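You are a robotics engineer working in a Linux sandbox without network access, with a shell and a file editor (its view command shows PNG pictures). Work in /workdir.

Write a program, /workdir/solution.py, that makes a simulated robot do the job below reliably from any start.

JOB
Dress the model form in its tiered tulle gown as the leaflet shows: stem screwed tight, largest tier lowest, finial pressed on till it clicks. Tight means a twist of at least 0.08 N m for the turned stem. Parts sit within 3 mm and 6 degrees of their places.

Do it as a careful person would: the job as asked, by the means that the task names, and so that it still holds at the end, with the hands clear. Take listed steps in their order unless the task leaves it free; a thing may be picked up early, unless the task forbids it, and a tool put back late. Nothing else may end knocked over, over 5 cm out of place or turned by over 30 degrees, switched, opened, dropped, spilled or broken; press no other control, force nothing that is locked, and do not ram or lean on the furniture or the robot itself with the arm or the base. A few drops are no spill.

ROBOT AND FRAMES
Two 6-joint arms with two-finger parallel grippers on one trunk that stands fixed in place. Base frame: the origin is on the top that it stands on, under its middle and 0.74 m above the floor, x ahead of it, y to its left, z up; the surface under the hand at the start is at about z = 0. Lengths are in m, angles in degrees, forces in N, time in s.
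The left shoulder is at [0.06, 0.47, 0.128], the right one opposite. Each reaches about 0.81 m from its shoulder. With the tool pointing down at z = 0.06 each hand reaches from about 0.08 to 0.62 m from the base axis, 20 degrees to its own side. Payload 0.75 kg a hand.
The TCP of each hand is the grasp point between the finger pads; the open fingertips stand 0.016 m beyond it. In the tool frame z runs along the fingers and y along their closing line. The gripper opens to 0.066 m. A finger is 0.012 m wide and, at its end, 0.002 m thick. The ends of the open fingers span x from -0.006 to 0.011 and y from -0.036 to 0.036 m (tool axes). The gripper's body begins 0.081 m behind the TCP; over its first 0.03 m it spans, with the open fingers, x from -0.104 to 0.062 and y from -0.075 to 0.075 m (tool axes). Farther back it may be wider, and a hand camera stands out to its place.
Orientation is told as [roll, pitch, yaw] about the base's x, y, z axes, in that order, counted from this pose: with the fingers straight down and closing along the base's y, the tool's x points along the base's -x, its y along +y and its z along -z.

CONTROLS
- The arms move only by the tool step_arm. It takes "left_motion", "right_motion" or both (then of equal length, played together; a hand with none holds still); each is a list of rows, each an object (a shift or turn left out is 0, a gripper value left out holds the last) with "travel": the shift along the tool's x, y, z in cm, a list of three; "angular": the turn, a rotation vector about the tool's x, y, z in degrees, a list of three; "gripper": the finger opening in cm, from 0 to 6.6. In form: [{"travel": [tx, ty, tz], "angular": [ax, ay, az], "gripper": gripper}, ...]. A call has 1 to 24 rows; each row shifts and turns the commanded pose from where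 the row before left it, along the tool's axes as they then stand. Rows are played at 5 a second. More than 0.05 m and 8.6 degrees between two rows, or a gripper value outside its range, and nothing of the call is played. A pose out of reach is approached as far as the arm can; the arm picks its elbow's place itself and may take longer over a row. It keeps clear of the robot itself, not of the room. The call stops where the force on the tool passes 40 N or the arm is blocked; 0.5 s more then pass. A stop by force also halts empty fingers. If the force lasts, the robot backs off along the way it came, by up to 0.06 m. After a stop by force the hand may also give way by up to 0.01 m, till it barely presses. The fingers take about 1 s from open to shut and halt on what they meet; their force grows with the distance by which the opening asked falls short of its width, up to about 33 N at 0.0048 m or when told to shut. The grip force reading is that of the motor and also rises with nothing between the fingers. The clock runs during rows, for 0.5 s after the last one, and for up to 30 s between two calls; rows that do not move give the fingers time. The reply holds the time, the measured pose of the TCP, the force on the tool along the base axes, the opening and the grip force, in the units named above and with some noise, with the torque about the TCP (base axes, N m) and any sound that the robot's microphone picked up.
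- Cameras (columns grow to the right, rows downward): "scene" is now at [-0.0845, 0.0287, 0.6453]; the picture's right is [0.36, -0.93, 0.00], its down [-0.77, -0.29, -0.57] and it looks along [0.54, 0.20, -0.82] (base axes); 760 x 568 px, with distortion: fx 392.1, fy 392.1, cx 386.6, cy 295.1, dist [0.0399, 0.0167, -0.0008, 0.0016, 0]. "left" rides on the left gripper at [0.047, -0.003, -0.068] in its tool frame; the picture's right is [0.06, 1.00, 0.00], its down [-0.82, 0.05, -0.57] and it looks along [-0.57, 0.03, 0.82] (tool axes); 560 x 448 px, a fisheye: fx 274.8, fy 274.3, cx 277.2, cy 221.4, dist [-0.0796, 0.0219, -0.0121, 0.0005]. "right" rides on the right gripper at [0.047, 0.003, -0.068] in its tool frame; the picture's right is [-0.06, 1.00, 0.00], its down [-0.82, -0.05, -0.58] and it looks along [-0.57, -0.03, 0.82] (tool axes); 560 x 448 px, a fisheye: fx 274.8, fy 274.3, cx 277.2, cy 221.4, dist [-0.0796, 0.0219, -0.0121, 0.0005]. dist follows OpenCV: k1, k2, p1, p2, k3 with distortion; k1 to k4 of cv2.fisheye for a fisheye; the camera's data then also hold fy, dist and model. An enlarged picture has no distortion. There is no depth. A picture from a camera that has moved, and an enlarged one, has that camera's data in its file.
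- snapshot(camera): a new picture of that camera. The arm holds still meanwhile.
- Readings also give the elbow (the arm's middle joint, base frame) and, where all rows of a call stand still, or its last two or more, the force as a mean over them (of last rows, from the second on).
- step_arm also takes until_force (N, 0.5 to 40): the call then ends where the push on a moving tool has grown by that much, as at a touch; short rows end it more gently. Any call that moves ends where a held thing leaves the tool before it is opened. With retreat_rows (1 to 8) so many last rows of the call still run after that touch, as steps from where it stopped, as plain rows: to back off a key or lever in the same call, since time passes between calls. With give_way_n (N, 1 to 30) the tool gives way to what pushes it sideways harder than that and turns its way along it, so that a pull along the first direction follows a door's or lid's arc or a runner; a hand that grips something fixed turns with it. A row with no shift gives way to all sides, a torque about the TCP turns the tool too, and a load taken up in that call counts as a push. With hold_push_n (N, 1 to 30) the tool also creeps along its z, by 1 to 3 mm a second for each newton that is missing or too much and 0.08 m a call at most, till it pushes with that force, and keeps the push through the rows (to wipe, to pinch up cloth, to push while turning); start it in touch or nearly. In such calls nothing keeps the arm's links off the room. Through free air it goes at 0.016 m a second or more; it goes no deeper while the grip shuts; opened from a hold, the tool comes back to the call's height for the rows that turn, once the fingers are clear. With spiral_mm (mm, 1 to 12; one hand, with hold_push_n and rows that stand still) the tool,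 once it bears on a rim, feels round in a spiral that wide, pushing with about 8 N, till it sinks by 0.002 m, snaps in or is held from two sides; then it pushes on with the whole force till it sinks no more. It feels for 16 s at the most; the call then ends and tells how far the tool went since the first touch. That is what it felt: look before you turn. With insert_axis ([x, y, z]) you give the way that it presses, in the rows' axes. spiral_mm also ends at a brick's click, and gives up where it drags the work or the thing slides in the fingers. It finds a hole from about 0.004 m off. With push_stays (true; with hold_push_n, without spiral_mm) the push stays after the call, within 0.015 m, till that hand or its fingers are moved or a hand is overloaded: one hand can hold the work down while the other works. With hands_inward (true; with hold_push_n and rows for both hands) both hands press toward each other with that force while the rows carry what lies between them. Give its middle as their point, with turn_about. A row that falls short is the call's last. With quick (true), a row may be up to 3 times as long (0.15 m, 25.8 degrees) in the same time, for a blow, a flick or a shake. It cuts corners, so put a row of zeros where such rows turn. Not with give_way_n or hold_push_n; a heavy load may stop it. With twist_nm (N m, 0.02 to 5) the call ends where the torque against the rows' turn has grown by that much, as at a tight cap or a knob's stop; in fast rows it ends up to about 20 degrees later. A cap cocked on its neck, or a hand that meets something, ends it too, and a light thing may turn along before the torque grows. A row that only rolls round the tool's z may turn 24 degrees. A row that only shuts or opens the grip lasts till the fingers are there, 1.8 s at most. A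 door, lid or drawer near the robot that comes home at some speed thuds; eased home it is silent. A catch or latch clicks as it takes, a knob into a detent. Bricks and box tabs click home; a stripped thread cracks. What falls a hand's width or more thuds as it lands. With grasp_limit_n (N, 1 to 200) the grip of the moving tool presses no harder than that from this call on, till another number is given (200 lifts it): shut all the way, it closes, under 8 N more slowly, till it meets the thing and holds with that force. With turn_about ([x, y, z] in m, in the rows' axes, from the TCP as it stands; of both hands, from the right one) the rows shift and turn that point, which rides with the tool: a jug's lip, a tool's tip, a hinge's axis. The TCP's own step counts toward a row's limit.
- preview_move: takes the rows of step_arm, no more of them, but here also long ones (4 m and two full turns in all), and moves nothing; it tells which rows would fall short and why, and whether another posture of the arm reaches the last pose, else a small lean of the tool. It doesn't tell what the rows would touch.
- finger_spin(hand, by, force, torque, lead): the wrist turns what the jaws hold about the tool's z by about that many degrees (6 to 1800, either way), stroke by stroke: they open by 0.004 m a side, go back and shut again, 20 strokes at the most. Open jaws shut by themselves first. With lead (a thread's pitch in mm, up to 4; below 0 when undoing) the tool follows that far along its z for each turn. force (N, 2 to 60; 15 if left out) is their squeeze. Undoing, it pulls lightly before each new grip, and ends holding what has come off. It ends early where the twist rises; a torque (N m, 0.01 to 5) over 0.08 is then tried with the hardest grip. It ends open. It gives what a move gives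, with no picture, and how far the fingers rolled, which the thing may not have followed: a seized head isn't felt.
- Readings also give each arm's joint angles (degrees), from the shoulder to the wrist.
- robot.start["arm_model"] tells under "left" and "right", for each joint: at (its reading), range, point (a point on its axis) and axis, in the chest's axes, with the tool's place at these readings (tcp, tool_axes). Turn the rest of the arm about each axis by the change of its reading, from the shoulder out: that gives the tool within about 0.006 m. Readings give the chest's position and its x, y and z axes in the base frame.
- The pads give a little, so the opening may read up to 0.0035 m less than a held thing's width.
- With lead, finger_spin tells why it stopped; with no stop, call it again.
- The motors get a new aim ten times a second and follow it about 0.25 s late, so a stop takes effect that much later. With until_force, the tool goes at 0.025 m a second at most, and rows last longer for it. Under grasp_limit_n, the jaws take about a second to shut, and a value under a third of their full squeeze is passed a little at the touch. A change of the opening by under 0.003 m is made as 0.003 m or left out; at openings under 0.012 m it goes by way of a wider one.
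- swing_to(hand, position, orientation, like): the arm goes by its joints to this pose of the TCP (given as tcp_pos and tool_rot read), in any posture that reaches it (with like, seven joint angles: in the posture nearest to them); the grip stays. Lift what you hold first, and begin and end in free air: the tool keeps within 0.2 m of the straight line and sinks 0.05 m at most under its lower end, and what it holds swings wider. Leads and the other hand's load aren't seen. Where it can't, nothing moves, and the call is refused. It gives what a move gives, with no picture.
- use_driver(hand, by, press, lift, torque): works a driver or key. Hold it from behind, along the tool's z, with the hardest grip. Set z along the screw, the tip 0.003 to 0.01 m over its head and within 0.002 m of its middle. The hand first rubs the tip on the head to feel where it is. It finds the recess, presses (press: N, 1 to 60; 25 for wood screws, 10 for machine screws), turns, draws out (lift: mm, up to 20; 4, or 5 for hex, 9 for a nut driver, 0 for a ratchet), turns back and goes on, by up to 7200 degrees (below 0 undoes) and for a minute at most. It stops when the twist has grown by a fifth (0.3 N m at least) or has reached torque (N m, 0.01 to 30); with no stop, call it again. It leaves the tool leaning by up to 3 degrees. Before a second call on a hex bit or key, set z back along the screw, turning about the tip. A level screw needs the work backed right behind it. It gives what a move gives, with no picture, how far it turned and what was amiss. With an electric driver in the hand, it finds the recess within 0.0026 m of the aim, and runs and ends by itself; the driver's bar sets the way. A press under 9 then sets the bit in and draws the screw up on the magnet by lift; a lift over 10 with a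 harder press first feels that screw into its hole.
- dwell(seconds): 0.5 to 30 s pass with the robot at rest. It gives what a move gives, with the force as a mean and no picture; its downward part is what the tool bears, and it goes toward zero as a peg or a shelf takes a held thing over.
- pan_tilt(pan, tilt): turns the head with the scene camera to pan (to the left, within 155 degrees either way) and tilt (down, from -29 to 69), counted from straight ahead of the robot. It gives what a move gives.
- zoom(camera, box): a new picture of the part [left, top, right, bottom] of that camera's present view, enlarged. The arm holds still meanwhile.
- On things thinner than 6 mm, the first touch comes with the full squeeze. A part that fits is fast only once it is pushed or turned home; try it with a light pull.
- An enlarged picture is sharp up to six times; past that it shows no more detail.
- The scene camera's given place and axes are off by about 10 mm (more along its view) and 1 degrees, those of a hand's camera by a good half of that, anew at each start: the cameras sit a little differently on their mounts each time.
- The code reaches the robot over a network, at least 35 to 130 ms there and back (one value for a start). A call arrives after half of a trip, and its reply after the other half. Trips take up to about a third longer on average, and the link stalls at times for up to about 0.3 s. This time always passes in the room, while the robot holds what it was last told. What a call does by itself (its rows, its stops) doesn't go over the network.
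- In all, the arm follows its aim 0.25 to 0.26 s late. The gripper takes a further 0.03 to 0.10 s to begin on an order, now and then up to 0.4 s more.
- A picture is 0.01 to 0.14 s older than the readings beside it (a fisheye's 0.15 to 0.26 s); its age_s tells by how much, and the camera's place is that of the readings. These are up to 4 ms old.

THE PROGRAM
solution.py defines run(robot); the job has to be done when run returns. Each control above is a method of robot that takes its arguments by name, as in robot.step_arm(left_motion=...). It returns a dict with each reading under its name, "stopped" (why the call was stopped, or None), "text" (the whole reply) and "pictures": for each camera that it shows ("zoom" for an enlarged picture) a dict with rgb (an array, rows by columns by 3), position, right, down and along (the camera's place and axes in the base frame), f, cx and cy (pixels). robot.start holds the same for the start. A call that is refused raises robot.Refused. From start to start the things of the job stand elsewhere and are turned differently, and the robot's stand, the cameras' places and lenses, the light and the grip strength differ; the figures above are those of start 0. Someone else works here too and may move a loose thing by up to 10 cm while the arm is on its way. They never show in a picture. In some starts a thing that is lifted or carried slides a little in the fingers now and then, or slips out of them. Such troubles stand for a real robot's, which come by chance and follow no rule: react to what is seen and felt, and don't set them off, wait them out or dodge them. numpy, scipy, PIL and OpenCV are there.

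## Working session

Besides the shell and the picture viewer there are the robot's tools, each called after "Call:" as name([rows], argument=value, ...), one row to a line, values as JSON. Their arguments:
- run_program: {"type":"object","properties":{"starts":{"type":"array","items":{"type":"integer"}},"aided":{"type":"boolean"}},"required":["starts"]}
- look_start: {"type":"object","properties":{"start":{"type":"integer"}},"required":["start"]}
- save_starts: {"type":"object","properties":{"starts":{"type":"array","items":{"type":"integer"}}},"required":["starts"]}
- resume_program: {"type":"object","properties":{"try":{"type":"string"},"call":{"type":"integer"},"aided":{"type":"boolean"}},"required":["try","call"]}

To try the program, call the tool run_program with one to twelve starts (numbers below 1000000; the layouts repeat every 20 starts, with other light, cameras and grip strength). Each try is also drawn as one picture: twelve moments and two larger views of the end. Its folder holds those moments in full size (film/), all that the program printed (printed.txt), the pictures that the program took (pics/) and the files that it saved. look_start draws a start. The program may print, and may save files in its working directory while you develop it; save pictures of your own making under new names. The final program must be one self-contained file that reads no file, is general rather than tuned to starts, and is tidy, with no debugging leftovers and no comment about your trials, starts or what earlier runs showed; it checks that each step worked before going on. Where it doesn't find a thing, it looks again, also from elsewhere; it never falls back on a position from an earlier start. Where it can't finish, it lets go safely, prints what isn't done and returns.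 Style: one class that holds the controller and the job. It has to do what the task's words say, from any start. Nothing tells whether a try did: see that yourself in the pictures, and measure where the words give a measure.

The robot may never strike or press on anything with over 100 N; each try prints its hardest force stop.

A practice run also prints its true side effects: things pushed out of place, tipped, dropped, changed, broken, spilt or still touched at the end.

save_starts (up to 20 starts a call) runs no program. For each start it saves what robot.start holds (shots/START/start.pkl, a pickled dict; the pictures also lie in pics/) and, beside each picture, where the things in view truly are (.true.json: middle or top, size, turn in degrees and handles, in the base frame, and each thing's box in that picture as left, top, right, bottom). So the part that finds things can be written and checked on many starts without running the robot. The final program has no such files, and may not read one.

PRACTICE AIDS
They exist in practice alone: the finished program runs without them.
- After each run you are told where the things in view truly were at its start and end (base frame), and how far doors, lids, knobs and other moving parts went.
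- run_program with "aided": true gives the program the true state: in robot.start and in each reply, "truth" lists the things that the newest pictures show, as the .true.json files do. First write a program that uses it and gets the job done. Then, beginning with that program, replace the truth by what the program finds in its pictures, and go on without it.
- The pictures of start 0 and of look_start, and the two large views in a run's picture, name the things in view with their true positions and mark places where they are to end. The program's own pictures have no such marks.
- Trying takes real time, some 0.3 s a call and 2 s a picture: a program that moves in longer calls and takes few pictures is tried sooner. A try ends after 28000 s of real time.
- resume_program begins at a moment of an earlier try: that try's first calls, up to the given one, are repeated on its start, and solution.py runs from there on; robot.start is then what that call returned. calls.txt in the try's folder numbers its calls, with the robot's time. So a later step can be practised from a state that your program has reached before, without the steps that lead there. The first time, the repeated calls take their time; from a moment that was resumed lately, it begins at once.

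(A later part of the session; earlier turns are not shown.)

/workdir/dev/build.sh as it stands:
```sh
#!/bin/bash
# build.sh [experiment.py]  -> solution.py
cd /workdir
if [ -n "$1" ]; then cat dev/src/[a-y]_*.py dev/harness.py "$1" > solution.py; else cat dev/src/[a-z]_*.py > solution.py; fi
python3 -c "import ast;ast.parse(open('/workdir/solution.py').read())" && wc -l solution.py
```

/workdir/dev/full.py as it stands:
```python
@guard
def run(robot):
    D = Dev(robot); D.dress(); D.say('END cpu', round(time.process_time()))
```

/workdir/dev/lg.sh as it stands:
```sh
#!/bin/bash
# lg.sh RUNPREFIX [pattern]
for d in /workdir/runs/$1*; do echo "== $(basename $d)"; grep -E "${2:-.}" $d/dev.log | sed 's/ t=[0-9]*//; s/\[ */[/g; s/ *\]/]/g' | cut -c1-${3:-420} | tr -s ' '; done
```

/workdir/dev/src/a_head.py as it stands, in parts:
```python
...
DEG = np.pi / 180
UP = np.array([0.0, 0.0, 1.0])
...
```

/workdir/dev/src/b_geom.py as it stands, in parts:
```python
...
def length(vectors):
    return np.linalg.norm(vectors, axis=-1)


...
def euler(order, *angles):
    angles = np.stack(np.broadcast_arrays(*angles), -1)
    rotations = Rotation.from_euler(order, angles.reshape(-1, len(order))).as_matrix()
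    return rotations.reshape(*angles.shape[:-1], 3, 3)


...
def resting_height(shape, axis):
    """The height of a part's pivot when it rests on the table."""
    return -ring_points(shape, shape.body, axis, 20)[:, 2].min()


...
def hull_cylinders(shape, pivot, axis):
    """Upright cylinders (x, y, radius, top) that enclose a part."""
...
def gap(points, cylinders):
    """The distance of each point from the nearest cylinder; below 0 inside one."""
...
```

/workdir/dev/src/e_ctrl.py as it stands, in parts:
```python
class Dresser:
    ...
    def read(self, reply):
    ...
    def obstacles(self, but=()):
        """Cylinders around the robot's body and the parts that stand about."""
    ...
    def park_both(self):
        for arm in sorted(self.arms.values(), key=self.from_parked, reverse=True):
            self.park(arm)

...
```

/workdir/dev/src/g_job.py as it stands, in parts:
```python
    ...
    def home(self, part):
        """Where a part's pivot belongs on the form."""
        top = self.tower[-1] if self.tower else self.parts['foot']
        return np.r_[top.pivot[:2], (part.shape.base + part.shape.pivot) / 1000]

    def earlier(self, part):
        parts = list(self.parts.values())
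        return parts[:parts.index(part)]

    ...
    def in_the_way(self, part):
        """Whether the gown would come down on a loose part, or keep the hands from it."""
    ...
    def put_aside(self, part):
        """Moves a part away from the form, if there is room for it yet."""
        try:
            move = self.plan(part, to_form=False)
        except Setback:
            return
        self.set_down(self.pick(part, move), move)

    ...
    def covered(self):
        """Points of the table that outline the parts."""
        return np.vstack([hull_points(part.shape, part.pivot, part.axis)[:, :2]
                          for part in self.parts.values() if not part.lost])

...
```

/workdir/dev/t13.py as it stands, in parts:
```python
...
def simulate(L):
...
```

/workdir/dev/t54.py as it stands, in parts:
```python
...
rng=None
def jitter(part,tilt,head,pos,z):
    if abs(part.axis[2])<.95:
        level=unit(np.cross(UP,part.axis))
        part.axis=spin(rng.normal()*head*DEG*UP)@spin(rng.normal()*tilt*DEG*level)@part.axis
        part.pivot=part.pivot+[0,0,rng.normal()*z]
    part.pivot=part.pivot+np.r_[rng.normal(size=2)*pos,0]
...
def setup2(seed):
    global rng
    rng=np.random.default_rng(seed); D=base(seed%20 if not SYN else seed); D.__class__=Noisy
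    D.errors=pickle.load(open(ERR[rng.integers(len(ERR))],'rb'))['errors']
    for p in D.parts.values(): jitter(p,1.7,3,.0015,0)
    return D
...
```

```bash
cd /workdir/dev; cat > t56.py <<'EOF'
# dropped-part planner check
import sys
args=sys.argv[1:]; sys.argv=sys.argv[:2]
import t54,t13
from t54 import *
REST={'stem':[90,90,0],'sash':[0,90],'bodice':[0,79,108],'ruff':[0],'choker':[0],'finial':[90,108,0]}
def setup3(seed):
    D=t54.setup2(seed); rng=t54.rng
    name=list(REST)[rng.integers(6)]; part=D.parts[name]
    for p in D.earlier(part)[1:]:
        p.pivot,p.axis=D.home(p),UP; D.tower.append(p)
    tilt=rng.choice(REST[name]); r=max(part.shape.hull[0][0],part.shape.hull[-1][1]/2*(tilt>0))/1000
    for _ in range(1000):
        s=rng.random(); c=s*part.pivot+(1-s)*D.home(part)+rng.normal(0,.05,3); c[2]=.002
        if gap(c[None],D.obstacles([part])).min()>r+.002 and 0<c[0]<.56: break
    a=euler('ZY',rng.uniform(0,6.28),tilt*DEG)[:,2] if tilt else UP
    part.axis=a; part.pivot=np.r_[c[:2]+(a*(part.shape.pivot-vis.HEIGHT[name]/2)/1000)[:2],resting_height(part.shape,a)]
    jitter(part,1.5,0,0,0)
    D.area=ConvexHull(np.vstack([D.ground,D.covered()]))
    near=min((gap(c[None],hull_cylinders(p.shape,p.pivot,p.axis)).min()-r,p.name) for p in D.parts.values() if p is not part)
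    print(name,tilt,(c[:2]*1000).round(),f'form {1000*length((c-D.home(part))[:2]):.0f} near {near[1]} {1000*near[0]:.0f}',end=' | ')
    return D
t13.setup=setup3
if __name__=='__main__':
    for L in eval(args[0]): simulate(L)
EOF
(OMP_NUM_THREADS=1 timeout 570 python3 t56.py 'range(0,150)' > /tmp/n1.txt 2>&1 &  OMP_NUM_THREADS=1 timeout 570 python3 t56.py 'range(150,300)' > /tmp/n2.txt 2>&1; wait); cat /tmp/n1.txt /tmp/n2.txt | wc -l; cat /tmp/n1.txt /tmp/n2.txt | grep -E '!!!|\([a-z]{2}|Error' | cut -c1-230
```

```text
300
sash 0 [311. 167.] form 116 near largest 19 | 2 6s room-2 pv27 sas.L-20 bod.L10 ruf.L-10 cho (no hand can get at the pearl choker) cho (no hand can get at the pearl choker) cho (no hand can get at the pearl choker) cho (no hand ca
bodice 108 [256. 350.] form 186 near finial 25 | 22 8s room1 pv19 bod.L10.L-40>70.L10 ruf.L-10 cho (no hand can get at the pearl choker) cho (no hand can get at the pearl choker) cho (no hand can get at the pearl choker) cho (no h
choker 0 [70. 39.] form 187 near largest 95 | 42 5s room516 pv0 cho (the right arm finds no free way) cho (the right arm finds no free way) cho (the right arm finds no free way) cho (the right arm finds no free way) cho (the right
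ruff 0 [320. 212.] form 145 near largest 36 | 43 5s room0 pv0 ruf.L-10 cho (no hand can get at the pearl choker) cho (no hand can get at the pearl choker) cho (no hand can get at the pearl choker) cho (no hand can get at the pearl
ruff 0 [101. 293.] form 149 near largest 40 | 62 5s room7 pv8 ruf.L-0 cho (no hand can get at the pearl choker) cho (no hand can get at the pearl choker) cho (no hand can get at the pearl choker) cho (no hand can get at the pearl 
ruff 0 [224. 175.] form 115 near largest 6 | 63 5s room3 pv18 ruf.L-20 cho (no hand can get at the pearl choker) cho (no hand can get at the pearl choker) cho (no hand can get at the pearl choker) cho (no hand can get at the pearl
sash 90 [174. 173.] form 139 near largest 42 | 83 8s room0 pv7 sas.L-11>-10.R51>-38 bod.L10 ruf.L10 cho (no hand can get at the pearl choker) cho (no hand can get at the pearl choker) cho (no hand can get at the pearl choker) cho 
sash 0 [135. 302.] form 264 near finial 56 | 103 6s room6 pv39 sas.L-0 bod.L10 ruf.L10 cho (no hand can get at the pearl choker) cho (no hand can get at the pearl choker) cho (no hand can get at the pearl choker) cho (no hand can 
finial 90 [ 42. 342.] form 356 near largest 263 | 106 17s room516 pv2360 fin (no hand can get at the finial) fin (no hand can get at the finial) fin (no hand can get at the finial) fin (no hand can get at the finial) fin (no hand 
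bodice 108 [285. 391.] form 316 near ruff 52 | 143 7s room4 pv3 bod.L-10.L-40>70.L10 ruf.L10 cho (no hand can get at the pearl choker) cho (no hand can get at the pearl choker) cho (no hand can get at the pearl choker) cho (no han
finial 90 [122.  -8.] form 112 near largest 19 | 147 17s room516 pv136 fin (no hand can get at the finial) fin (no hand can get at the finial) fin (no hand can get at the finial) fin (no hand can get at the finial) fin (no hand ca
sash 0 [ 81. -41.] form 224 near largest 127 | 157 5s room-2 pv2 sas.L-20 bod.L10 ruf.L10 cho (no hand can get at the pearl choker) cho (no hand can get at the pearl choker) cho (no hand can get at the pearl choker) cho (no hand c
finial 108 [376. 162.] form 102 near largest 9 | 176 4s room-2 pv71 fin (the left arm does not reach) fin.LE35>-10.L-37>52
bodice 108 [ 25. 205.] form 298 near largest 178 | 177 5s room4 pv9 bod.L-38>70.L10 ruf.L10 cho (no hand can get at the pearl choker) cho (no hand can get at the pearl choker) cho (no hand can get at the pearl choker) cho (no hand
bodice 0 [310. 541.] form 384 near finial 85 | 202 5s room-2 pv23 bod.L10 ruf.L-10 cho (no hand can get at the pearl choker) cho (no hand can get at the pearl choker) cho (no hand can get at the pearl choker) cho (no hand can get 
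finial 90 [225. 140.] form 96 near largest 3 | 215 18s room516 pv384 fin (no hand can get at the finial) fin (no hand can get at the finial) fin (no hand can get at the finial) fin (no hand can get at the finial) fin (no hand can 
bodice 108 [299. 326.] form 179 near finial 52 | 222 6s room-1 pv24 bod.L-37>70.L10 ruf.L-10 cho (no hand can get at the pearl choker) cho (no hand can get at the pearl choker) cho (no hand can get at the pearl choker) cho (no han
bodice 108 [241. 182.] form 131 near largest 11 | 237 7s room-0 pv46 bod.L21>20.L-39>70 ruf.L10 cho (no hand can get at the pearl choker) cho (no hand can get at the pearl choker) cho (no hand can get at the pearl choker) cho (no 
bodice 108 [309. 414.] form 340 near ruff 77 | 243 6s room5 pv21 bod.L-38>70.L10 ruf.L10 cho (no hand can get at the pearl choker) cho (no hand can get at the pearl choker) cho (no hand can get at the pearl choker) cho (no hand ca
bodice 79 [269. 403.] form 327 near ruff 67 | 263 6s room-0 pv5 bod.L-50>30 ruf.L10 cho (no hand can get at the pearl choker) cho (no hand can get at the pearl choker) cho (no hand can get at the pearl choker) cho (no hand can get
ruff 0 [337. 170.] form 127 near choker 12 | 277 4s room-2 pv0 ruf.L-20 cho (no hand can get at the pearl choker) cho (no hand can get at the pearl choker) cho (no hand can get at the pearl choker) cho (no hand can get at the pear
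ruff 0 [ 81. 267.] form 146 near largest 37 | 282 5s room-1 pv5 ruf.L-10 cho (no hand can get at the pearl choker) cho (no hand can get at the pearl choker) cho (no hand can get at the pearl choker) cho (no hand can get at the pea
choker 0 [156.  24.] form 128 near largest 36 | 283 4s room516 pv0 cho (no hand can get at the pearl choker) cho (no hand can get at the pearl choker) cho (no hand can get at the pearl choker) cho (no hand can get at the pearl cho
```

```bash
cd /workdir/dev; python3 - <<'EOF'
s=open('t56.py').read()
s=s.replace("""    for p in D.earlier(part)[1:]:
        p.pivot,p.axis=D.home(p),UP; D.tower.append(p)
""","""    for p in D.earlier(part)[1:]:
        if 1<len(D.tower)<5:
            for o in list(D.parts.values())[len(D.tower)+1:]:
                if D.in_the_way(o): D.put_aside(o); D.park_both()
        p.pivot,p.axis=D.home(p),UP; D.tower.append(p)
""")
open('t56.py','w').write(s)
EOF
(OMP_NUM_THREADS=1 timeout 570 python3 t56.py 'range(300,450)' > /tmp/n1.txt 2>&1 &  OMP_NUM_THREADS=1 timeout 570 python3 t56.py 'range(450,600)' > /tmp/n2.txt 2>&1; wait); cat /tmp/n1.txt /tmp/n2.txt | wc -l; cat /tmp/n1.txt /tmp/n2.txt | grep -E '!!!|\([a-z]{2}|Error' | cut -c1-170; ./build.sh dev/full.py
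```

```text
282
finial 108 [243. 158.] form 97 near largest 4 | 375 5s room-4 pv94 fin (the left arm does not reach) fin.L31>30.L-38>52
finial 108 [235. 144.] form 97 near largest 4 | 417 3s room10 pv130 fin (the left arm does not reach) fin.LE35>-10.L-39>52
finial 90 [159.  80.] form 161 near largest 68 | 459 5s room-1 pv85 fin (the right arm finds no free way) fin.L-12>-10.L-38>52
finial 108 [273. -17.] form 148 near largest 55 | 511 6s room1 pv50 fin (the left arm does not reach) fin.L-0.L-37>52
1873 solution.py
```

Call:
run_program(starts=[163,164,165,166,167,168,169,170,174,211,212,173])

```text
start 163: the program ran to its end; ended at 859 s after 825 calls; force stops 0; side effects: none; picture: runs/049_start163/film.png
truly, at the start (base frame, m): model form foot middle [0.273, 0.075, 0.017], turned -2.0 degrees; hoop cage middle [0.269, -0.127, 0.038], turned -45.0 degrees; largest tulle tier middle [0.386, 0.451, 0.056], turned 89.0 degrees; large tulle tier middle [0.44, 0.255, 0.046], turned 90.0 degrees; medium tulle tier middle [0.47, -0.157, 0.04], turned 106.0 degrees; small tulle tier middle [0.413, 0.036, 0.033], turned 65.0 degrees; satin sash middle [0.189, 0.306, 0.014], turned -99.0 degrees; model bodice middle [0.247, 0.428, 0.04], turned -16.0 degrees; neck ruff middle [0.294, 0.269, 0.006], turned -112.0 degrees; pearl choker middle [0.153, 0.047, 0.004], turned -27.0 degrees; turned stem middle [0.316, 0.188, 0.014], turned -135.0 degrees; neck finial middle [0.209, 0.246, 0.01], turned -149.0 degrees; feed block middle [0.445, -0.5, 0.027], turned -90.0 degrees; rubber buffer middle [0.295, -0.418, 0.007], turned -90.0 degrees; thumb nut middle [0.445, -0.595, 0.008], turned 90.0 degrees; fluter yoke middle [0.39, -0.325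, 0.014], turned -90.0 degrees
truly, at the end (base frame, m): model form foot middle [0.274, 0.074, 0.017], turned -3.0 degrees; hoop cage middle [0.274, 0.073, 0.058], turned -36.0 degrees; largest tulle tier middle [0.274, 0.073, 0.062], turned 28.0 degrees; large tulle tier middle [0.273, 0.072, 0.094], turned 60.0 degrees; medium tulle tier middle [0.274, 0.072, 0.123], turned 135.0 degrees; small tulle tier middle [0.274, 0.072, 0.152], turned 104.0 degrees; satin sash middle [0.274, 0.072, 0.186], turned -130.0 degrees; model bodice middle [0.273, 0.071, 0.228], turned -67.0 degrees; neck ruff middle [0.274, 0.072, 0.246], turned -133.0 degrees; pearl choker middle [0.274, 0.071, 0.255], turned -22.0 degrees; turned stem middle [0.274, 0.074, 0.046], turned 133.0 degrees; neck finial middle [0.274, 0.071, 0.273], turned 133.0 degrees; rubber buffer middle [0.295, -0.418, 0.007], turned -90.0 degrees; half bearing middle [0.22, -0.418, 0.008], turned -90.0 degrees; feed block middle [0.445, -0.5, 0.027], turned -90.0 degrees; rubber buffer middle [0.295, -0.362, 0.007], turned -90.0 degrees
The form is dressed.

start 164: the program ran to its end; ended at 876 s after 900 calls; force stops 0; side effects: none; picture: runs/049_start164/film.png
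truly, at the start (base frame, m): model form foot middle [0.317, 0.054, 0.017], turned -115.0 degrees; hoop cage middle [0.153, 0.089, 0.038], turned -87.0 degrees; largest tulle tier middle [0.436, 0.455, 0.056], turned 88.0 degrees; large tulle tier middle [0.396, 0.231, 0.046], turned 84.0 degrees; medium tulle tier middle [0.316, -0.138, 0.04], turned 108.0 degrees; small tulle tier middle [0.456, 0.08, 0.033], turned 88.0 degrees; satin sash middle [0.208, 0.203, 0.014], turned 132.0 degrees; model bodice middle [0.271, 0.381, 0.04], turned 176.0 degrees; neck ruff middle [0.092, 0.283, 0.006], turned 114.0 degrees; pearl choker middle [0.271, 0.284, 0.004], turned -110.0 degrees; turned stem middle [0.189, 0.314, 0.014], turned -19.0 degrees; neck finial middle [0.284, 0.467, 0.01], turned 63.0 degrees; double bearing middle [0.295, -0.25, 0.015], turned -90.0 degrees; half bearing middle [0.22, -0.25, 0.008], turned -90.0 degrees; double bearing middle [0.295, -0.306, 0.015], turned -90.0 degrees; half bearing middle [0.22, -0.306, 0.008], turned -90.0 degrees
truly, at the end (base frame, m): model form foot middle [0.317, 0.053, 0.017], turned -115.0 degrees; hoop cage middle [0.317, 0.053, 0.058], turned -67.0 degrees; largest tulle tier middle [0.317, 0.052, 0.062], turned 28.0 degrees; large tulle tier middle [0.318, 0.052, 0.094], turned 64.0 degrees; medium tulle tier middle [0.318, 0.052, 0.123], turned 104.0 degrees; small tulle tier middle [0.318, 0.052, 0.152], turned 108.0 degrees; satin sash middle [0.318, 0.052, 0.186], turned 131.0 degrees; model bodice middle [0.318, 0.053, 0.228], turned 135.0 degrees; neck ruff middle [0.318, 0.052, 0.246], turned 133.0 degrees; pearl choker middle [0.317, 0.052, 0.255], turned -131.0 degrees; turned stem middle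 [0.317, 0.053, 0.046], turned -14.0 degrees; neck finial middle [0.317, 0.052, 0.273], turned 166.0 degrees; rubber buffer middle [0.295, -0.418, 0.007], turned -90.0 degrees; feed block middle [0.445, -0.5, 0.027], turned -90.0 degrees; half bearing middle [0.22, -0.418, 0.008], turned -90.0 degrees; rubber buffer middle [0.295, -0.362, 0.007], turned -90.0 degrees
Setback: the left arm stopped: stopped in row 7 (left hand): the held thing left the tool; the commanded pose is now the measured one
The form is dressed.

start 165: the program ran to its end; ended at 857 s after 860 calls; force stops 0; side effects: none; picture: runs/049_start165/film.png
truly, at the start (base frame, m): model form foot middle [0.079, 0.225, 0.017], turned -90.0 degrees; hoop cage middle [0.192, -0.08, 0.038], turned -75.0 degrees; largest tulle tier middle [0.38, 0.464, 0.056], turned -88.0 degrees; large tulle tier middle [0.411, 0.279, 0.046], turned 89.0 degrees; medium tulle tier middle [0.464, -0.151, 0.04], turned 177.0 degrees; small tulle tier middle [0.439, 0.001, 0.033], turned 100.0 degrees; satin sash middle [0.389, 0.124, 0.014], turned 155.0 degrees; model bodice middle [0.223, 0.093, 0.04], turned -15.0 degrees; neck ruff middle [0.244, 0.179, 0.006], turned -29.0 degrees; pearl choker middle [0.328, -0.012, 0.004], turned -69.0 degrees; turned stem middle [0.179, 0.271, 0.014], turned -128.0 degrees; neck finial middle [0.305, 0.091, 0.01], turned 175.0 degrees; feed block middle [0.445, -0.5, 0.027], turned -90.0 degrees; rubber buffer middle [0.295, -0.418, 0.007], turned -90.0 degrees; thumb nut middle [0.445, -0.595, 0.008], turned 90.0 degrees; fluter yoke middle [0.39, -0.325, 0.014], turned -90.0 degrees
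truly, at the end (base frame, m): largest tulle tier middle [0.08, 0.223, 0.062], turned -168.0 degrees; large tulle tier middle [0.08, 0.223, 0.094], turned 39.0 degrees; medium tulle tier middle [0.08, 0.223, 0.123], turned -160.0 degrees; small tulle tier middle [0.08, 0.223, 0.152], turned 71.0 degrees; satin sash middle [0.08, 0.223, 0.186], turned 114.0 degrees; model bodice middle [0.08, 0.222, 0.228], turned -34.0 degrees; neck ruff middle [0.08, 0.223, 0.246], turned -78.0 degrees; pearl choker middle [0.08, 0.224, 0.255], turned -74.0 degrees; turned stem middle [0.08, 0.224, 0.046], turned 120.0 degrees; neck finial middle [0.081, 0.223, 0.273], turned 113.0 degrees; rubber buffer middle [0.295, -0.418, 0.007], turned -90.0 degrees; half bearing middle [0.22, -0.418, 0.008], turned -90.0 degrees; feed block middle [0.445, -0.5, 0.027], turned -90.0 degrees; rubber buffer middle [0.295, -0.362, 0.007], turned -90.0 degrees; half bearing middle [0.22, -0.362, 0.008], turned -90.0 degrees; double bearing middle [0.295, -0.306, 0.015], turned -90.0 degrees
The form is dressed.

start 166: the program ran to its end; ended at 852 s after 973 calls; force stops 0; side effects: none; picture: runs/049_start166/film.png
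truly, at the start (base frame, m): model form foot middle [0.271, 0.069, 0.017], turned -67.0 degrees; hoop cage middle [0.202, -0.149, 0.038], turned 5.0 degrees; largest tulle tier middle [0.43, 0.44, 0.056], turned 90.0 degrees; large tulle tier middle [0.44, 0.255, 0.046], turned 90.0 degrees; medium tulle tier middle [0.422, -0.152, 0.04], turned 94.0 degrees; small tulle tier middle [0.458, 0.095, 0.033], turned 85.0 degrees; satin sash middle [0.267, 0.19, 0.014], turned -121.0 degrees; model bodice middle [0.225, 0.279, 0.04], turned 168.0 degrees; neck ruff middle [0.287, 0.475, 0.006], turned -22.0 degrees; pearl choker middle [0.405, -0.009, 0.004], turned 13.0 degrees; turned stem middle [0.1, 0.15, 0.014], turned -97.0 degrees; neck finial middle [0.047, 0.341, 0.01], turned -177.0 degrees; double bearing middle [0.295, -0.25, 0.015], turned -90.0 degrees; half bearing middle [0.22, -0.25, 0.008], turned -90.0 degrees; double bearing middle [0.295, -0.306, 0.015], turned -90.0 degrees; half bearing middle [0.22, -0.306, 0.008], turned -90.0 degrees
truly, at the end (base frame, m): model form foot middle [0.272, 0.067, 0.017], turned -67.0 degrees; hoop cage middle [0.272, 0.067, 0.058], turned 5.0 degrees; largest tulle tier middle [0.272, 0.066, 0.062], turned 31.0 degrees; large tulle tier middle [0.272, 0.066, 0.094], turned 60.0 degrees; medium tulle tier middle [0.272, 0.067, 0.123], turned 125.0 degrees; small tulle tier middle [0.272, 0.066, 0.152], turned 95.0 degrees; satin sash middle [0.272, 0.067, 0.186], turned 130.0 degrees; model bodice middle [0.273, 0.068, 0.228], turned 158.0 degrees; neck ruff middle [0.272, 0.066, 0.246], turned -133.0 degrees; pearl choker middle [0.272, 0.067, 0.255], turned 62.0 degrees; turned stem middle [0.272,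 0.067, 0.046], turned -151.0 degrees; neck finial middle [0.272, 0.066, 0.273], turned 135.0 degrees; rubber buffer middle [0.295, -0.418, 0.007], turned -90.0 degrees; feed block middle [0.445, -0.5, 0.027], turned -90.0 degrees; half bearing middle [0.22, -0.418, 0.008], turned -90.0 degrees; rubber buffer middle [0.295, -0.362, 0.007], turned -90.0 degrees
The form is dressed.

start 167: the program ran to its end; ended at 820 s after 1068 calls; force stops 0; side effects: none; picture: runs/049_start167/film.png
truly, at the start (base frame, m): model form foot middle [0.231, -0.031, 0.017], turned 171.0 degrees; hoop cage middle [0.23, -0.161, 0.038], turned 90.0 degrees; largest tulle tier middle [0.409, 0.449, 0.056], turned 94.0 degrees; large tulle tier middle [0.389, 0.25, 0.046], turned 94.0 degrees; medium tulle tier middle [0.415, -0.111, 0.04], turned -160.0 degrees; small tulle tier middle [0.425, 0.054, 0.033], turned 91.0 degrees; satin sash middle [0.262, 0.353, 0.014], turned -18.0 degrees; model bodice middle [0.145, 0.13, 0.04], turned -177.0 degrees; neck ruff middle [0.131, 0.35, 0.006], turned 12.0 degrees; pearl choker middle [0.25, 0.13, 0.004], turned 36.0 degrees; turned stem middle [0.213, 0.274, 0.014], turned 95.0 degrees; neck finial middle [0.266, 0.493, 0.01], turned -165.0 degrees; double bearing middle [0.295, -0.25, 0.015], turned -90.0 degrees; chalk cartridge middle [0.395, 0.635, 0.022], turned 90.0 degrees; half bearing middle [0.22, -0.25, 0.008], turned -90.0 degrees; double bearing middle [0.295, -0.306, 0.015], turned -90.0 degrees
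truly, at the end (base frame, m): model form foot middle [0.231, -0.031, 0.017], turned 171.0 degrees; hoop cage middle [0.231, -0.031, 0.058], turned 89.0 degrees; largest tulle tier middle [0.231, -0.032, 0.062], turned 34.0 degrees; large tulle tier middle [0.231, -0.032, 0.094], turned 64.0 degrees; medium tulle tier middle [0.232, -0.032, 0.123], turned -140.0 degrees; small tulle tier middle [0.231, -0.032, 0.152], turned 70.0 degrees; satin sash middle [0.232, -0.032, 0.186], turned -37.0 degrees; model bodice middle [0.232, -0.031, 0.228], turned 141.0 degrees; neck ruff middle [0.232, -0.032, 0.246], turned 140.0 degrees; pearl choker middle [0.231, -0.031, 0.255], turned 98.0 degrees; turned stem middle [0.231, -0.031, 0.046], turned -98.0 degrees; neck finial middle [0.231, -0.031, 0.273], turned 93.0 degrees; rubber buffer middle [0.295, -0.418, 0.007], turned -90.0 degrees; feed block middle [0.445, -0.5, 0.027], turned -90.0 degrees; half bearing middle [0.22, -0.418, 0.008], turned -90.0 degrees; rubber buffer middle [0.295, -0.362, 0.007], turned -90.0 degrees
Setback: the satin sash is not where it was
The form is dressed.

start 168: the program ran to its end; ended at 814 s after 1649 calls; force stops 0; side effects: none; picture: runs/049_start168/film.png
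truly, at the start (base frame, m): model form foot middle [0.31, 0.155, 0.017], turned -97.0 degrees; hoop cage middle [0.139, -0.038, 0.038], turned 38.0 degrees; largest tulle tier middle [0.398, 0.558, 0.056], turned 93.0 degrees; large tulle tier middle [0.399, 0.328, 0.046], turned 87.0 degrees; medium tulle tier middle [0.402, -0.017, 0.04], turned 34.0 degrees; small tulle tier middle [0.455, 0.164, 0.033], turned 95.0 degrees; satin sash middle [0.119, 0.198, 0.014], turned 166.0 degrees; model bodice middle [0.164, 0.59, 0.04], turned -4.0 degrees; neck ruff middle [0.197, 0.42, 0.006], turned 50.0 degrees; pearl choker middle [0.205, 0.095, 0.004], turned -58.0 degrees; turned stem middle [0.186, 0.285, 0.014], turned -76.0 degrees; neck finial middle [0.262, 0.261, 0.01], turned 79.0 degrees; double bearing middle [0.295, -0.15, 0.015], turned -90.0 degrees; half bearing middle [0.22, -0.15, 0.008], turned -90.0 degrees; double bearing middle [0.295, -0.206, 0.015], turned -90.0 degrees; half bearing middle [0.22, -0.206, 0.008], turned -90.0 degrees
truly, at the end (base frame, m): model form foot middle [0.31, 0.154, 0.017], turned -97.0 degrees; largest tulle tier middle [0.31, 0.154, 0.062], turned 13.0 degrees; large tulle tier middle [0.31, 0.154, 0.094], turned 58.0 degrees; medium tulle tier middle [0.311, 0.154, 0.123], turned 15.0 degrees; small tulle tier middle [0.31, 0.154, 0.152], turned 135.0 degrees; satin sash middle [0.31, 0.155, 0.186], turned 137.0 degrees; model bodice middle [0.309, 0.154, 0.228], turned -103.0 degrees; neck ruff middle [0.31, 0.154, 0.246], turned 90.0 degrees; pearl choker middle [0.31, 0.154, 0.255], turned 92.0 degrees; turned stem middle [0.31, 0.154, 0.046], turned 95.0 degrees; neck finial middle [0.31, 0.154,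 0.273], turned 141.0 degrees; thumb nut middle [0.445, -0.495, 0.008], turned 90.0 degrees; feed block middle [0.445, -0.4, 0.027], turned -90.0 degrees; thumb nut middle [0.445, -0.56, 0.008], turned 90.0 degrees; plain roller middle [0.365, -0.695, 0.045], turned -90.0 degrees; rubber buffer middle [0.295, -0.318, 0.007], turned -90.0 degrees
Setback: the left arm stopped: stopped in row 8 (left hand): the held thing left the tool; the commanded pose is now the measured one
The form is dressed.

start 169: the program ran to its end; ended at 784 s after 738 calls; force stops 0; side effects: none; picture: runs/049_start169/film.png
truly, at the start (base frame, m): model form foot middle [0.327, 0.033, 0.017], turned -60.0 degrees; hoop cage middle [0.138, -0.095, 0.038], turned -51.0 degrees; largest tulle tier middle [0.42, 0.467, 0.056], turned -179.0 degrees; large tulle tier middle [0.406, 0.266, 0.046], turned 88.0 degrees; medium tulle tier middle [0.466, -0.168, 0.04], turned -174.0 degrees; small tulle tier middle [0.465, 0.08, 0.033], turned 90.0 degrees; satin sash middle [0.204, 0.209, 0.014], turned 142.0 degrees; model bodice middle [0.165, 0.049, 0.04], turned -38.0 degrees; neck ruff middle [0.26, 0.425, 0.006], turned 114.0 degrees; pearl choker middle [0.282, -0.161, 0.004], turned -129.0 degrees; turned stem middle [0.336, 0.138, 0.014], turned -94.0 degrees; neck finial middle [0.132, 0.214, 0.01], turned -148.0 degrees; double bearing middle [0.295, -0.25, 0.015], turned -90.0 degrees; half bearing middle [0.22, -0.25, 0.008], turned -90.0 degrees; double bearing middle [0.295, -0.306, 0.015], turned -90.0 degrees; gown leaflet middle [0.638, 0.175, 0.133], turned -90.0 degrees
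truly, at the end (base frame, m): model form foot middle [0.329, 0.031, 0.017], turned -63.0 degrees; hoop cage middle [0.329, 0.031, 0.058], turned 10.0 degrees; largest tulle tier middle [0.329, 0.031, 0.062], turned 132.0 degrees; large tulle tier middle [0.329, 0.031, 0.094], turned 67.0 degrees; medium tulle tier middle [0.329, 0.031, 0.123], turned -144.0 degrees; small tulle tier middle [0.329, 0.031, 0.152], turned 111.0 degrees; satin sash middle [0.33, 0.031, 0.186], turned 134.0 degrees; model bodice middle [0.33, 0.029, 0.228], turned -17.0 degrees; neck ruff middle [0.33, 0.03, 0.246], turned -178.0 degrees; pearl choker middle [0.33, 0.031, 0.255], turned 80.0 degrees; turned stem middle [0.329, 0.031, 0.046], turned -149.0 degrees; neck finial middle [0.33, 0.03, 0.273], turned 133.0 degrees; rubber buffer middle [0.295, -0.418, 0.007], turned -90.0 degrees; feed block middle [0.445, -0.5, 0.027], turned -90.0 degrees; half bearing middle [0.22, -0.418, 0.008], turned -90.0 degrees; rubber buffer middle [0.295, -0.362, 0.007], turned -90.0 degrees
The form is dressed.

start 170: the program ran to its end; ended at 759 s after 748 calls; force stops 0; side effects: none; picture: runs/049_start170/film.png
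truly, at the start (base frame, m): model form foot middle [0.3, 0.095, 0.017], turned -90.0 degrees; hoop cage middle [0.184, -0.12, 0.038], turned 45.0 degrees; largest tulle tier middle [0.407, 0.466, 0.056], turned 72.0 degrees; large tulle tier middle [0.44, 0.255, 0.046], turned 90.0 degrees; medium tulle tier middle [0.385, -0.106, 0.04], turned -101.0 degrees; small tulle tier middle [0.445, 0.079, 0.033], turned 34.0 degrees; satin sash middle [0.159, 0.009, 0.014], turned 179.0 degrees; model bodice middle [0.201, 0.265, 0.04], turned 164.0 degrees; neck ruff middle [0.293, 0.27, 0.006], turned -167.0 degrees; pearl choker middle [0.163, 0.155, 0.004], turned 90.0 degrees; turned stem middle [0.104, 0.083, 0.014], turned 177.0 degrees; neck finial middle [0.183, 0.323, 0.01], turned -37.0 degrees; double bearing middle [0.295, -0.25, 0.015], turned -90.0 degrees; half bearing middle [0.22, -0.25, 0.008], turned -90.0 degrees; double bearing middle [0.295, -0.306, 0.015], turned -90.0 degrees; half bearing middle [0.22, -0.306, 0.008], turned -90.0 degrees
truly, at the end (base frame, m): model form foot middle [0.301, 0.093, 0.017], turned -90.0 degrees; hoop cage middle [0.301, 0.093, 0.058], turned 63.0 degrees; largest tulle tier middle [0.301, 0.093, 0.062], turned 12.0 degrees; large tulle tier middle [0.301, 0.093, 0.094], turned 50.0 degrees; medium tulle tier middle [0.301, 0.093, 0.123], turned -101.0 degrees; small tulle tier middle [0.3, 0.093, 0.152], turned 64.0 degrees; satin sash middle [0.301, 0.093, 0.186], turned -180.0 degrees; model bodice middle [0.301, 0.094, 0.228], turned 165.0 degrees; neck ruff middle [0.301, 0.093, 0.246], turned 155.0 degrees; pearl choker middle [0.301, 0.094, 0.255], turned 141.0 degrees; turned stem middle [0.301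, 0.093, 0.046], turned 156.0 degrees; neck finial middle [0.301, 0.093, 0.273], turned 132.0 degrees; rubber buffer middle [0.295, -0.418, 0.007], turned -90.0 degrees; feed block middle [0.445, -0.5, 0.027], turned -90.0 degrees; half bearing middle [0.22, -0.418, 0.008], turned -90.0 degrees; rubber buffer middle [0.295, -0.362, 0.007], turned -90.0 degrees
The form is dressed.

start 174: the program ran to its end; ended at 790 s after 679 calls; force stops 0; side effects: none; picture: runs/049_start174/film.png
truly, at the start (base frame, m): model form foot middle [0.338, 0.088, 0.017], turned -85.0 degrees; hoop cage middle [0.186, -0.087, 0.038], turned 155.0 degrees; largest tulle tier middle [0.416, 0.479, 0.056], turned 87.0 degrees; large tulle tier middle [0.417, 0.267, 0.046], turned 164.0 degrees; medium tulle tier middle [0.412, -0.088, 0.04], turned 30.0 degrees; small tulle tier middle [0.465, 0.08, 0.033], turned 90.0 degrees; satin sash middle [0.15, 0.241, 0.014], turned 4.0 degrees; model bodice middle [0.072, 0.225, 0.04], turned 20.0 degrees; neck ruff middle [0.021, 0.321, 0.006], turned -108.0 degrees; pearl choker middle [0.137, 0.045, 0.004], turned 9.0 degrees; turned stem middle [0.226, 0.201, 0.014], turned 107.0 degrees; neck finial middle [0.281, 0.302, 0.01], turned -177.0 degrees; feed block middle [0.445, -0.5, 0.027], turned -90.0 degrees; rubber buffer middle [0.295, -0.418, 0.007], turned -90.0 degrees; thumb nut middle [0.445, -0.595, 0.008], turned 90.0 degrees; fluter yoke middle [0.39, -0.325, 0.014], turned -90.0 degrees
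truly, at the end (base frame, m): model form foot middle [0.34, 0.086, 0.017], turned -86.0 degrees; hoop cage middle [0.34, 0.086, 0.058], turned 175.0 degrees; largest tulle tier middle [0.34, 0.086, 0.062], turned 37.0 degrees; large tulle tier middle [0.34, 0.086, 0.094], turned 135.0 degrees; medium tulle tier middle [0.34, 0.086, 0.123], turned 29.0 degrees; small tulle tier middle [0.339, 0.086, 0.152], turned 59.0 degrees; satin sash middle [0.339, 0.086, 0.186], turned -27.0 degrees; model bodice middle [0.34, 0.085, 0.228], turned 49.0 degrees; neck ruff middle [0.339, 0.086, 0.246], turned 130.0 degrees; pearl choker middle [0.339, 0.086, 0.255], turned 37.0 degrees; turned stem middle [0.34, 0.086, 0.046], turned -73.0 degrees; neck finial middle [0.34, 0.086, 0.273], turned 126.0 degrees; rubber buffer middle [0.295, -0.418, 0.007], turned -90.0 degrees; feed block middle [0.445, -0.5, 0.027], turned -90.0 degrees; half bearing middle [0.22, -0.418, 0.008], turned -90.0 degrees; rubber buffer middle [0.295, -0.362, 0.007], turned -90.0 degrees
The form is dressed.

start 211: the program ran to its end; ended at 801 s after 769 calls; force stops 0; side effects: none; picture: runs/049_start211/film.png
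truly, at the start (base frame, m): model form foot middle [0.325, 0.122, 0.017], turned -13.0 degrees; hoop cage middle [0.151, -0.024, 0.038], turned 10.0 degrees; largest tulle tier middle [0.419, 0.504, 0.056], turned 79.0 degrees; large tulle tier middle [0.434, 0.31, 0.046], turned 91.0 degrees; medium tulle tier middle [0.345, -0.077, 0.04], turned -86.0 degrees; small tulle tier middle [0.459, 0.12, 0.033], turned 88.0 degrees; satin sash middle [0.192, 0.148, 0.014], turned 37.0 degrees; model bodice middle [0.309, 0.333, 0.04], turned -107.0 degrees; neck ruff middle [0.167, 0.375, 0.006], turned -179.0 degrees; pearl choker middle [0.236, 0.342, 0.004], turned -79.0 degrees; turned stem middle [0.168, 0.227, 0.014], turned -6.0 degrees; neck finial middle [0.17, 0.074, 0.01], turned -167.0 degrees; feed block middle [0.445, -0.45, 0.027], turned -90.0 degrees; thumb nut middle [0.445, -0.545, 0.008], turned 90.0 degrees; thumb nut middle [0.445, -0.61, 0.008], turned 90.0 degrees; rubber buffer middle [0.295, -0.368, 0.007], turned -90.0 degrees
truly, at the end (base frame, m): model form foot middle [0.325, 0.122, 0.017], turned -13.0 degrees; hoop cage middle [0.325, 0.121, 0.058], turned -10.0 degrees; largest tulle tier middle [0.325, 0.122, 0.062], turned 30.0 degrees; large tulle tier middle [0.325, 0.122, 0.094], turned 71.0 degrees; medium tulle tier middle [0.325, 0.122, 0.123], turned -76.0 degrees; small tulle tier middle [0.325, 0.122, 0.152], turned 67.0 degrees; satin sash middle [0.325, 0.122, 0.186], turned 7.0 degrees; model bodice middle [0.324, 0.122, 0.228], turned -128.0 degrees; neck ruff middle [0.325, 0.122, 0.246], turned 80.0 degrees; pearl choker middle [0.325, 0.122, 0.255], turned -89.0 degrees; turned stem middle [0.325, 0.122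, 0.046], turned -53.0 degrees; neck finial middle [0.325, 0.122, 0.273], turned 157.0 degrees; feed block middle [0.445, -0.45, 0.027], turned -90.0 degrees; rubber buffer middle [0.295, -0.368, 0.007], turned -90.0 degrees; half bearing middle [0.22, -0.368, 0.008], turned -90.0 degrees; thumb nut middle [0.445, -0.545, 0.008], turned 90.0 degrees
The form is dressed.

start 212: the program ran to its end; ended at 851 s after 712 calls; force stops 0; side effects: none; picture: runs/049_start212/film.png
truly, at the start (base frame, m): model form foot middle [0.314, 0.013, 0.017], turned 34.0 degrees; hoop cage middle [0.149, -0.014, 0.038], turned 173.0 degrees; largest tulle tier middle [0.41, 0.488, 0.056], turned 64.0 degrees; large tulle tier middle [0.435, 0.239, 0.046], turned 89.0 degrees; medium tulle tier middle [0.392, -0.151, 0.04], turned 80.0 degrees; small tulle tier middle [0.459, 0.083, 0.033], turned 91.0 degrees; satin sash middle [0.156, 0.364, 0.014], turned -145.0 degrees; model bodice middle [0.247, 0.559, 0.014], turned 130.0 degrees; neck ruff middle [0.142, 0.215, 0.006], turned -145.0 degrees; pearl choker middle [0.161, 0.113, 0.004], turned -55.0 degrees; turned stem middle [0.227, 0.216, 0.014], turned 144.0 degrees; neck finial middle [0.321, 0.157, 0.01], turned -98.0 degrees; feed block middle [0.445, -0.5, 0.027], turned -90.0 degrees; rubber buffer middle [0.295, -0.418, 0.007], turned -90.0 degrees; thumb nut middle [0.445, -0.595, 0.008], turned 90.0 degrees; fluter yoke middle [0.39, -0.325, 0.014], turned -90.0 degrees
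truly, at the end (base frame, m): model form foot middle [0.315, 0.013, 0.017], turned 32.0 degrees; largest tulle tier middle [0.315, 0.012, 0.062], turned -6.0 degrees; large tulle tier middle [0.315, 0.012, 0.094], turned 49.0 degrees; medium tulle tier middle [0.315, 0.012, 0.123], turned 101.0 degrees; small tulle tier middle [0.315, 0.012, 0.152], turned 123.0 degrees; satin sash middle [0.316, 0.012, 0.186], turned -34.0 degrees; model bodice middle [0.315, 0.011, 0.228], turned -41.0 degrees; neck ruff middle [0.316, 0.012, 0.246], turned -13.0 degrees; pearl choker middle [0.316, 0.012, 0.255], turned -4.0 degrees; turned stem middle [0.315, 0.013, 0.046], turned 153.0 degrees; neck finial middle [0.316, 0.012, 0.273], turned 105.0 degrees; rubber buffer middle [0.295, -0.418, 0.007], turned -90.0 degrees; feed block middle [0.445, -0.5, 0.027], turned -90.0 degrees; half bearing middle [0.22, -0.418, 0.008], turned -90.0 degrees; rubber buffer middle [0.295, -0.362, 0.007], turned -90.0 degrees; half bearing middle [0.22, -0.362, 0.008], turned -90.0 degrees
The form is dressed.

start 173: the program ran to its end; ended at 753 s after 847 calls; force stops 0; side effects: none; picture: runs/049_start173/film.png
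truly, at the start (base frame, m): model form foot middle [0.304, 0.102, 0.017], turned -88.0 degrees; hoop cage middle [0.274, -0.087, 0.038], turned 13.0 degrees; largest tulle tier middle [0.405, 0.482, 0.056], turned 25.0 degrees; large tulle tier middle [0.408, 0.273, 0.046], turned 97.0 degrees; medium tulle tier middle [0.475, -0.148, 0.04], turned -145.0 degrees; small tulle tier middle [0.457, 0.044, 0.033], turned 95.0 degrees; satin sash middle [0.123, 0.279, 0.014], turned 22.0 degrees; model bodice middle [0.192, 0.371, 0.04], turned 173.0 degrees; neck ruff middle [0.197, 0.518, 0.006], turned 173.0 degrees; pearl choker middle [0.252, 0.207, 0.004], turned 36.0 degrees; turned stem middle [0.114, 0.192, 0.014], turned 127.0 degrees; neck finial middle [0.264, 0.353, 0.01], turned 8.0 degrees; feed block middle [0.445, -0.5, 0.027], turned -90.0 degrees; rubber buffer middle [0.295, -0.418, 0.007], turned -90.0 degrees; thumb nut middle [0.445, -0.595, 0.008], turned 90.0 degrees; fluter yoke middle [0.39, -0.325, 0.014], turned -90.0 degrees
truly, at the end (base frame, m): model form foot middle [0.304, 0.101, 0.017], turned -88.0 degrees; hoop cage middle [0.304, 0.101, 0.058], turned 24.0 degrees; largest tulle tier middle [0.304, 0.101, 0.062], turned -31.0 degrees; large tulle tier middle [0.304, 0.1, 0.094], turned 66.0 degrees; medium tulle tier middle [0.305, 0.101, 0.123], turned -115.0 degrees; small tulle tier middle [0.304, 0.101, 0.152], turned 66.0 degrees; satin sash middle [0.304, 0.1, 0.186], turned -13.0 degrees; model bodice middle [0.304, 0.101, 0.228], turned 154.0 degrees; neck ruff middle [0.304, 0.101, 0.246], turned -156.0 degrees; pearl choker middle [0.304, 0.1, 0.255], turned -33.0 degrees; turned stem middle [0.304, 0.101,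 0.046], turned -154.0 degrees; neck finial middle [0.304, 0.1, 0.273], turned 119.0 degrees; rubber buffer middle [0.295, -0.418, 0.007], turned -90.0 degrees; feed block middle [0.445, -0.5, 0.027], turned -90.0 degrees; half bearing middle [0.22, -0.418, 0.008], turned -90.0 degrees; rubber buffer middle [0.295, -0.362, 0.007], turned -90.0 degrees
Setback: the turned stem is not where it was
The form is dressed.
```

```bash
cd /workdir/dev; ./lg.sh 049_start163 'DONE|LOWER|MOVE|errors' 330; ls ../runs/049_start163/film ../runs/049_start163/pics | head -30
```

```text
== 049_start163
[46] errors left [0.0, 0.0, 0.0, 0.0, 0.0, 0.0, 0.0, 0.0, 0.0, 0.0, 0.0, 0.0, 0.0, 0.0, 0.0, 0.0, 0.0, 0.0]
[46] errors right [-0.9, -0.0, -0.0, 2.1, 2.8, 1.7, 2.8, 0.6, 0.0, 0.1, 0.0, -0.0, -2.6, 3.5, 4.3, -0.1, 0.1, 0.1]
[46] errors scene [0.0, 0.0, 0.0, 0.0, 0.0, 0.0, 0.0, 0.0, 0.0, 0.0, 0.0, 0.0, -0.8, 8.7, 2.6, -0.0, -0.5, 0.4]
[68] errors left [-0.0, 0.0, -0.3, 2.2, -2.0, -3.0, -0.0, -0.0, 0.2, 0.1, 0.1, -0.0, -0.3, 2.0, 0.2, -0.1, -0.0, -0.1]
[68] errors right [-0.3, -0.0, -0.1, 2.1, 2.8, 1.6, 25.8, 2.4, 0.0, 0.1, 0.0, -0.0, -2.6, 3.4, 4.5, -0.1, 0.1, 0.1]
[68] errors scene [0.0, 0.0, 0.0, 0.0, 0.0, 0.0, 0.0, 0.0, 0.0, 0.0, 0.0, 0.0, 4.4, -4.2, 11.8, 0.0, -0.8, -0.3]
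[152] MOVE stem left from [326. 194. 14.] to [185. 195. 13.] lean 10.0 10.0 
[172] MOVE stem left from [184. 193. 14.] to [290. 360. 26.] lean -37.0 52.0 
[190] MOVE stem left from [290. 359. 26.] FORM [285. 81. 46.] lean -0.0 -0.0 
[213] LOWER stem left 1.5 0.4,-0.4,26.1:1.3 -1.1,-2.0,20.1:1.2 -0.4,-0.6,15.9:0.9 -0.5,0.4,11.2:0.9 -0.1,0.9,10.1:0.2 0.4,-0.1,6.8:-0.5 -0.2,-0.0,3.6:5.8 0.5,-1.3,1.5:12.5
[330] DONE stem [286.7 78.8 46.1] None
[336] MOVE choker left from [165. 51. 4.] to [485. 135. 4.] lean -0.0 -0.0 
[351] MOVE cage right from [284. -122. 60.] FORM [286. 79. 80.] lean 20.0 20.0 
[378] LOWER cage left -0.6 -0.5,1.6,55.1:0.3 -1.4,0.1,32.4:1.7 -1.3,-1.3,20.6:1.4 0.9,-0.9,16.1:1.2 -0.3,0.2,15.7:1.7 2.0,-1.2,12.3:1.6 -0.2,-0.1,9.7:1.9 -0.2,0.3,9.4:3.4 0.3,-0.2,6.6:2.1 -0.1,-0.0,-0.2:3.1 -0.1,0.0,-0.5:4.5 -0.1,0.1,-0.4:5.4 0.0,-0.0,-0.5:5.8 0.1,0.1,-0.6:11.0
[381] DONE cage [285.6 77.6 80.] None
[385] MOVE largest left from [394. 457. 98.] FORM [286. 78. 104.] lean 10.0 10.0 
[412] LOWER largest left -0.4 -0.4,-1.1,89.6:1.0 -3.0,-2.6,57.7:0.8 0.4,0.8,33.1:1.2 0.3,0.2,24.4:1.3 0.0,-0.2,17.9:1.4 1.6,0.7,14.5:0.8 -1.0,0.6,12.8:-0.2 0.4,-0.9,10.5:1.3 0.5,-0.6,10.2:2.8 1.3,1.2,8.8:1.8 0.7,1.3,4.7:-0.2 -0.2,0.3,0.1:1.1 -0.2,0.3,-0.4:4.9 -0.0,0.0,-0.4:9.8
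[415] DONE largest [286.1 77.3 103.8] None
[419] MOVE large left from [451. 262. 78.] FORM [286. 77. 126.] lean 10.0 10.0 
[447] LOWER large left -0.2 -0.9,-1.5,62.4:1.0 -1.8,0.4,39.8:1.3 0.6,-0.4,26.9:1.1 0.4,0.4,20.4:1.4 -0.9,-0.6,16.3:1.4 0.6,0.5,12.5:0.7 1.0,0.6,8.4:0.7 0.3,0.3,6.5:0.7 -0.1,0.2,0.9:1.2 -0.2,0.7,-0.3:0.4 -0.0,0.3,-0.4:4.4 0.7,-1.1,-0.2:10.9
[450] DONE large [285.9 76.9 125.8] None
[454] MOVE medium right from [485. -150. 65.] FORM [286. 77. 148.] lean 30.0 30.0 
[478] LOWER medium left -0.4 -0.8,-0.1,57.1:1.0 0.9,-0.1,31.9:0.9 0.6,-1.5,23.4:2.0 0.1,-0.3,17.4:1.3 -0.3,0.5,12.0:0.6 -0.5,1.1,10.9:1.1 0.1,-0.4,6.0:1.1 1.4,2.1,0.5:1.6 0.9,2.1,-0.4:6.8
[481] DONE medium [286.2 77.2 148.] None
[485] MOVE small left from [426. 42. 51.] FORM [286. 78. 170.] lean 10.0 10.0 
[513] LOWER small left -0.2 -1.3,1.6,43.6:1.1 0.2,-0.7,25.5:1.6 1.1,-0.3,18.1:1.2 -0.1,-0.3,16.1:0.9 -0.6,-1.4,13.3:0.9 -0.9,0.5,10.9:1.0 1.3,0.2,8.5:0.6 0.0,0.5,6.2:0.6 0.5,-0.3,0.2:1.5 0.8,-0.7,-0.2:6.9
[516] DONE small [286.8 77.6 169.8] None
[527] MOVE sash left from [199. 310. 14.] FORM [287. 78. 186.] lean -0.0 -0.0 
[549] LOWER sash left -0.9 -1.0,-0.7,29.1:1.6 0.8,0.4,21.2:1.8 1.1,0.3,17.2:1.6 0.1,0.9,13.6:1.5 -1.3,-1.0,11.3:1.1 0.3,0.0,9.1:1.0 0.1,-0.1,6.8:0.1 -0.3,0.5,-0.8:1.9 -1.3,0.7,-0.7:2.4 -1.2,0.4,-0.8:2.9 -0.5,0.0,-0.9:7.1
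[552] DONE sash [286.4 77.7 185.9] None
[562] MOVE bodice left from [256. 434. 66.] FORM [286. 78. 254.] lean 10.0 10.0 
[587] LOWER bodice left -0.3 -1.7,-0.6,27.7:2.4 -1.1,-0.4,17.7:2.3 0.4,-0.8,15.0:2.1 2.4,0.5,15.1:1.7 -1.3,-1.2,14.3:-0.5 -1.1,0.4,14.7:-2.6 0.1,-0.3,11.7:0.3 -0.4,0.3,7.8:1.6 -0.2,0.3,-0.2:1.7 0.4,0.6,0.0:2.1 -0.6,-0.2,-0.1:4.7 -0.5,-0.3,-0.1:6.2 -0.5,-0.4,-0.2:5.0 -0.1,-1.0,-0.3:6.2 0.0,-1.1,-0.3:13.3
[590] DONE bodice [286.9 77.6 254.1] None
[594] MOVE ruff left from [304. 274. 7.] FORM [287. 77. 248.] lean 10.0 10.0 
[621] LOWER ruff left -0.9 -2.5,-0.0,32.1:2.6 -1.8,-0.5,24.7:2.6 0.2,-1.0,22.0:2.8 0.4,0.3,19.0:2.6 -0.2,0.6,16.3:2.5 0.2,0.2,14.5:2.2 -0.4,1.2,7.1:2.1 -1.3,-0.0,2.4:2.3 -0.6,-0.3,1.0:2.2 -0.7,1.1,-0.6:1.8 -0.5,1.4,-0.5:0.4 -0.2,0.5,-1.0:4.3 -0.1,-0.4,-0.9:11.0
[624] DONE ruff [286.6 77.8 247.8] None
[628] MOVE choker left from [486. 134. 4.] FORM [286. 77. 255.] lean -0.0 -0.0 
[656] LOWER choker left -1.9 -1.3,1.5,22.9:3.1 -0.5,-0.7,16.0:2.9 0.1,-0.1,14.4:2.1 -0.2,1.4,10.1:3.4 -0.1,0.9,10.2:-1.6 0.3,-1.3,7.1:-0.7 -1.6,-0.1,8.1:3.0 0.7,-0.3,7.4:1.6 1.0,-0.5,2.1:5.6 -0.8,2.8,-1.2:3.5 -1.3,1.2,-1.6:5.5 -0.6,-0.4,-1.9:8.9
[659] DONE choker [286.3 77.4 255.6] None
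[754] MOVE finial left from [220. 251. 10.] to [305. 435. 10.] lean -1.0 -0.0 
[779] MOVE finial left from [305. 433. 10.] FORM [286. 77. 273.] lean -38.0 52.0 
[796] LOWER finial left 1.3 -0.8,-0.3,17.1:1.2 0.4,-0.2,12.5:1.3 0.0,0.6,10.6:0.3 0.1,0.8,7.9:1.8 0.3,-0.4,7.8:3.4 -1.0,0.2,2.1:1.8 1.1,-1.9,1.3:6.0
[822] DONE finial [285.9 75.4 273.2] None
../runs/049_start163/film:
00_0s.png
01_37s.png
02_76s.png
03_99s.png
04_144s.png
05_201s.png
06_280s.png
07_394s.png
08_543s.png
09_637s.png
10_746s.png
11_859s.png

../runs/049_start163/pics:
000_left.json
000_left.png
000_right.json
000_right.png
000_scene.json
000_scene.png
006_scene.json
006_scene.png
007_zoom.json
007_zoom.png
008_zoom.json
008_zoom.png
009_zoom.json
009_zoom.png
010_zoom.json
```

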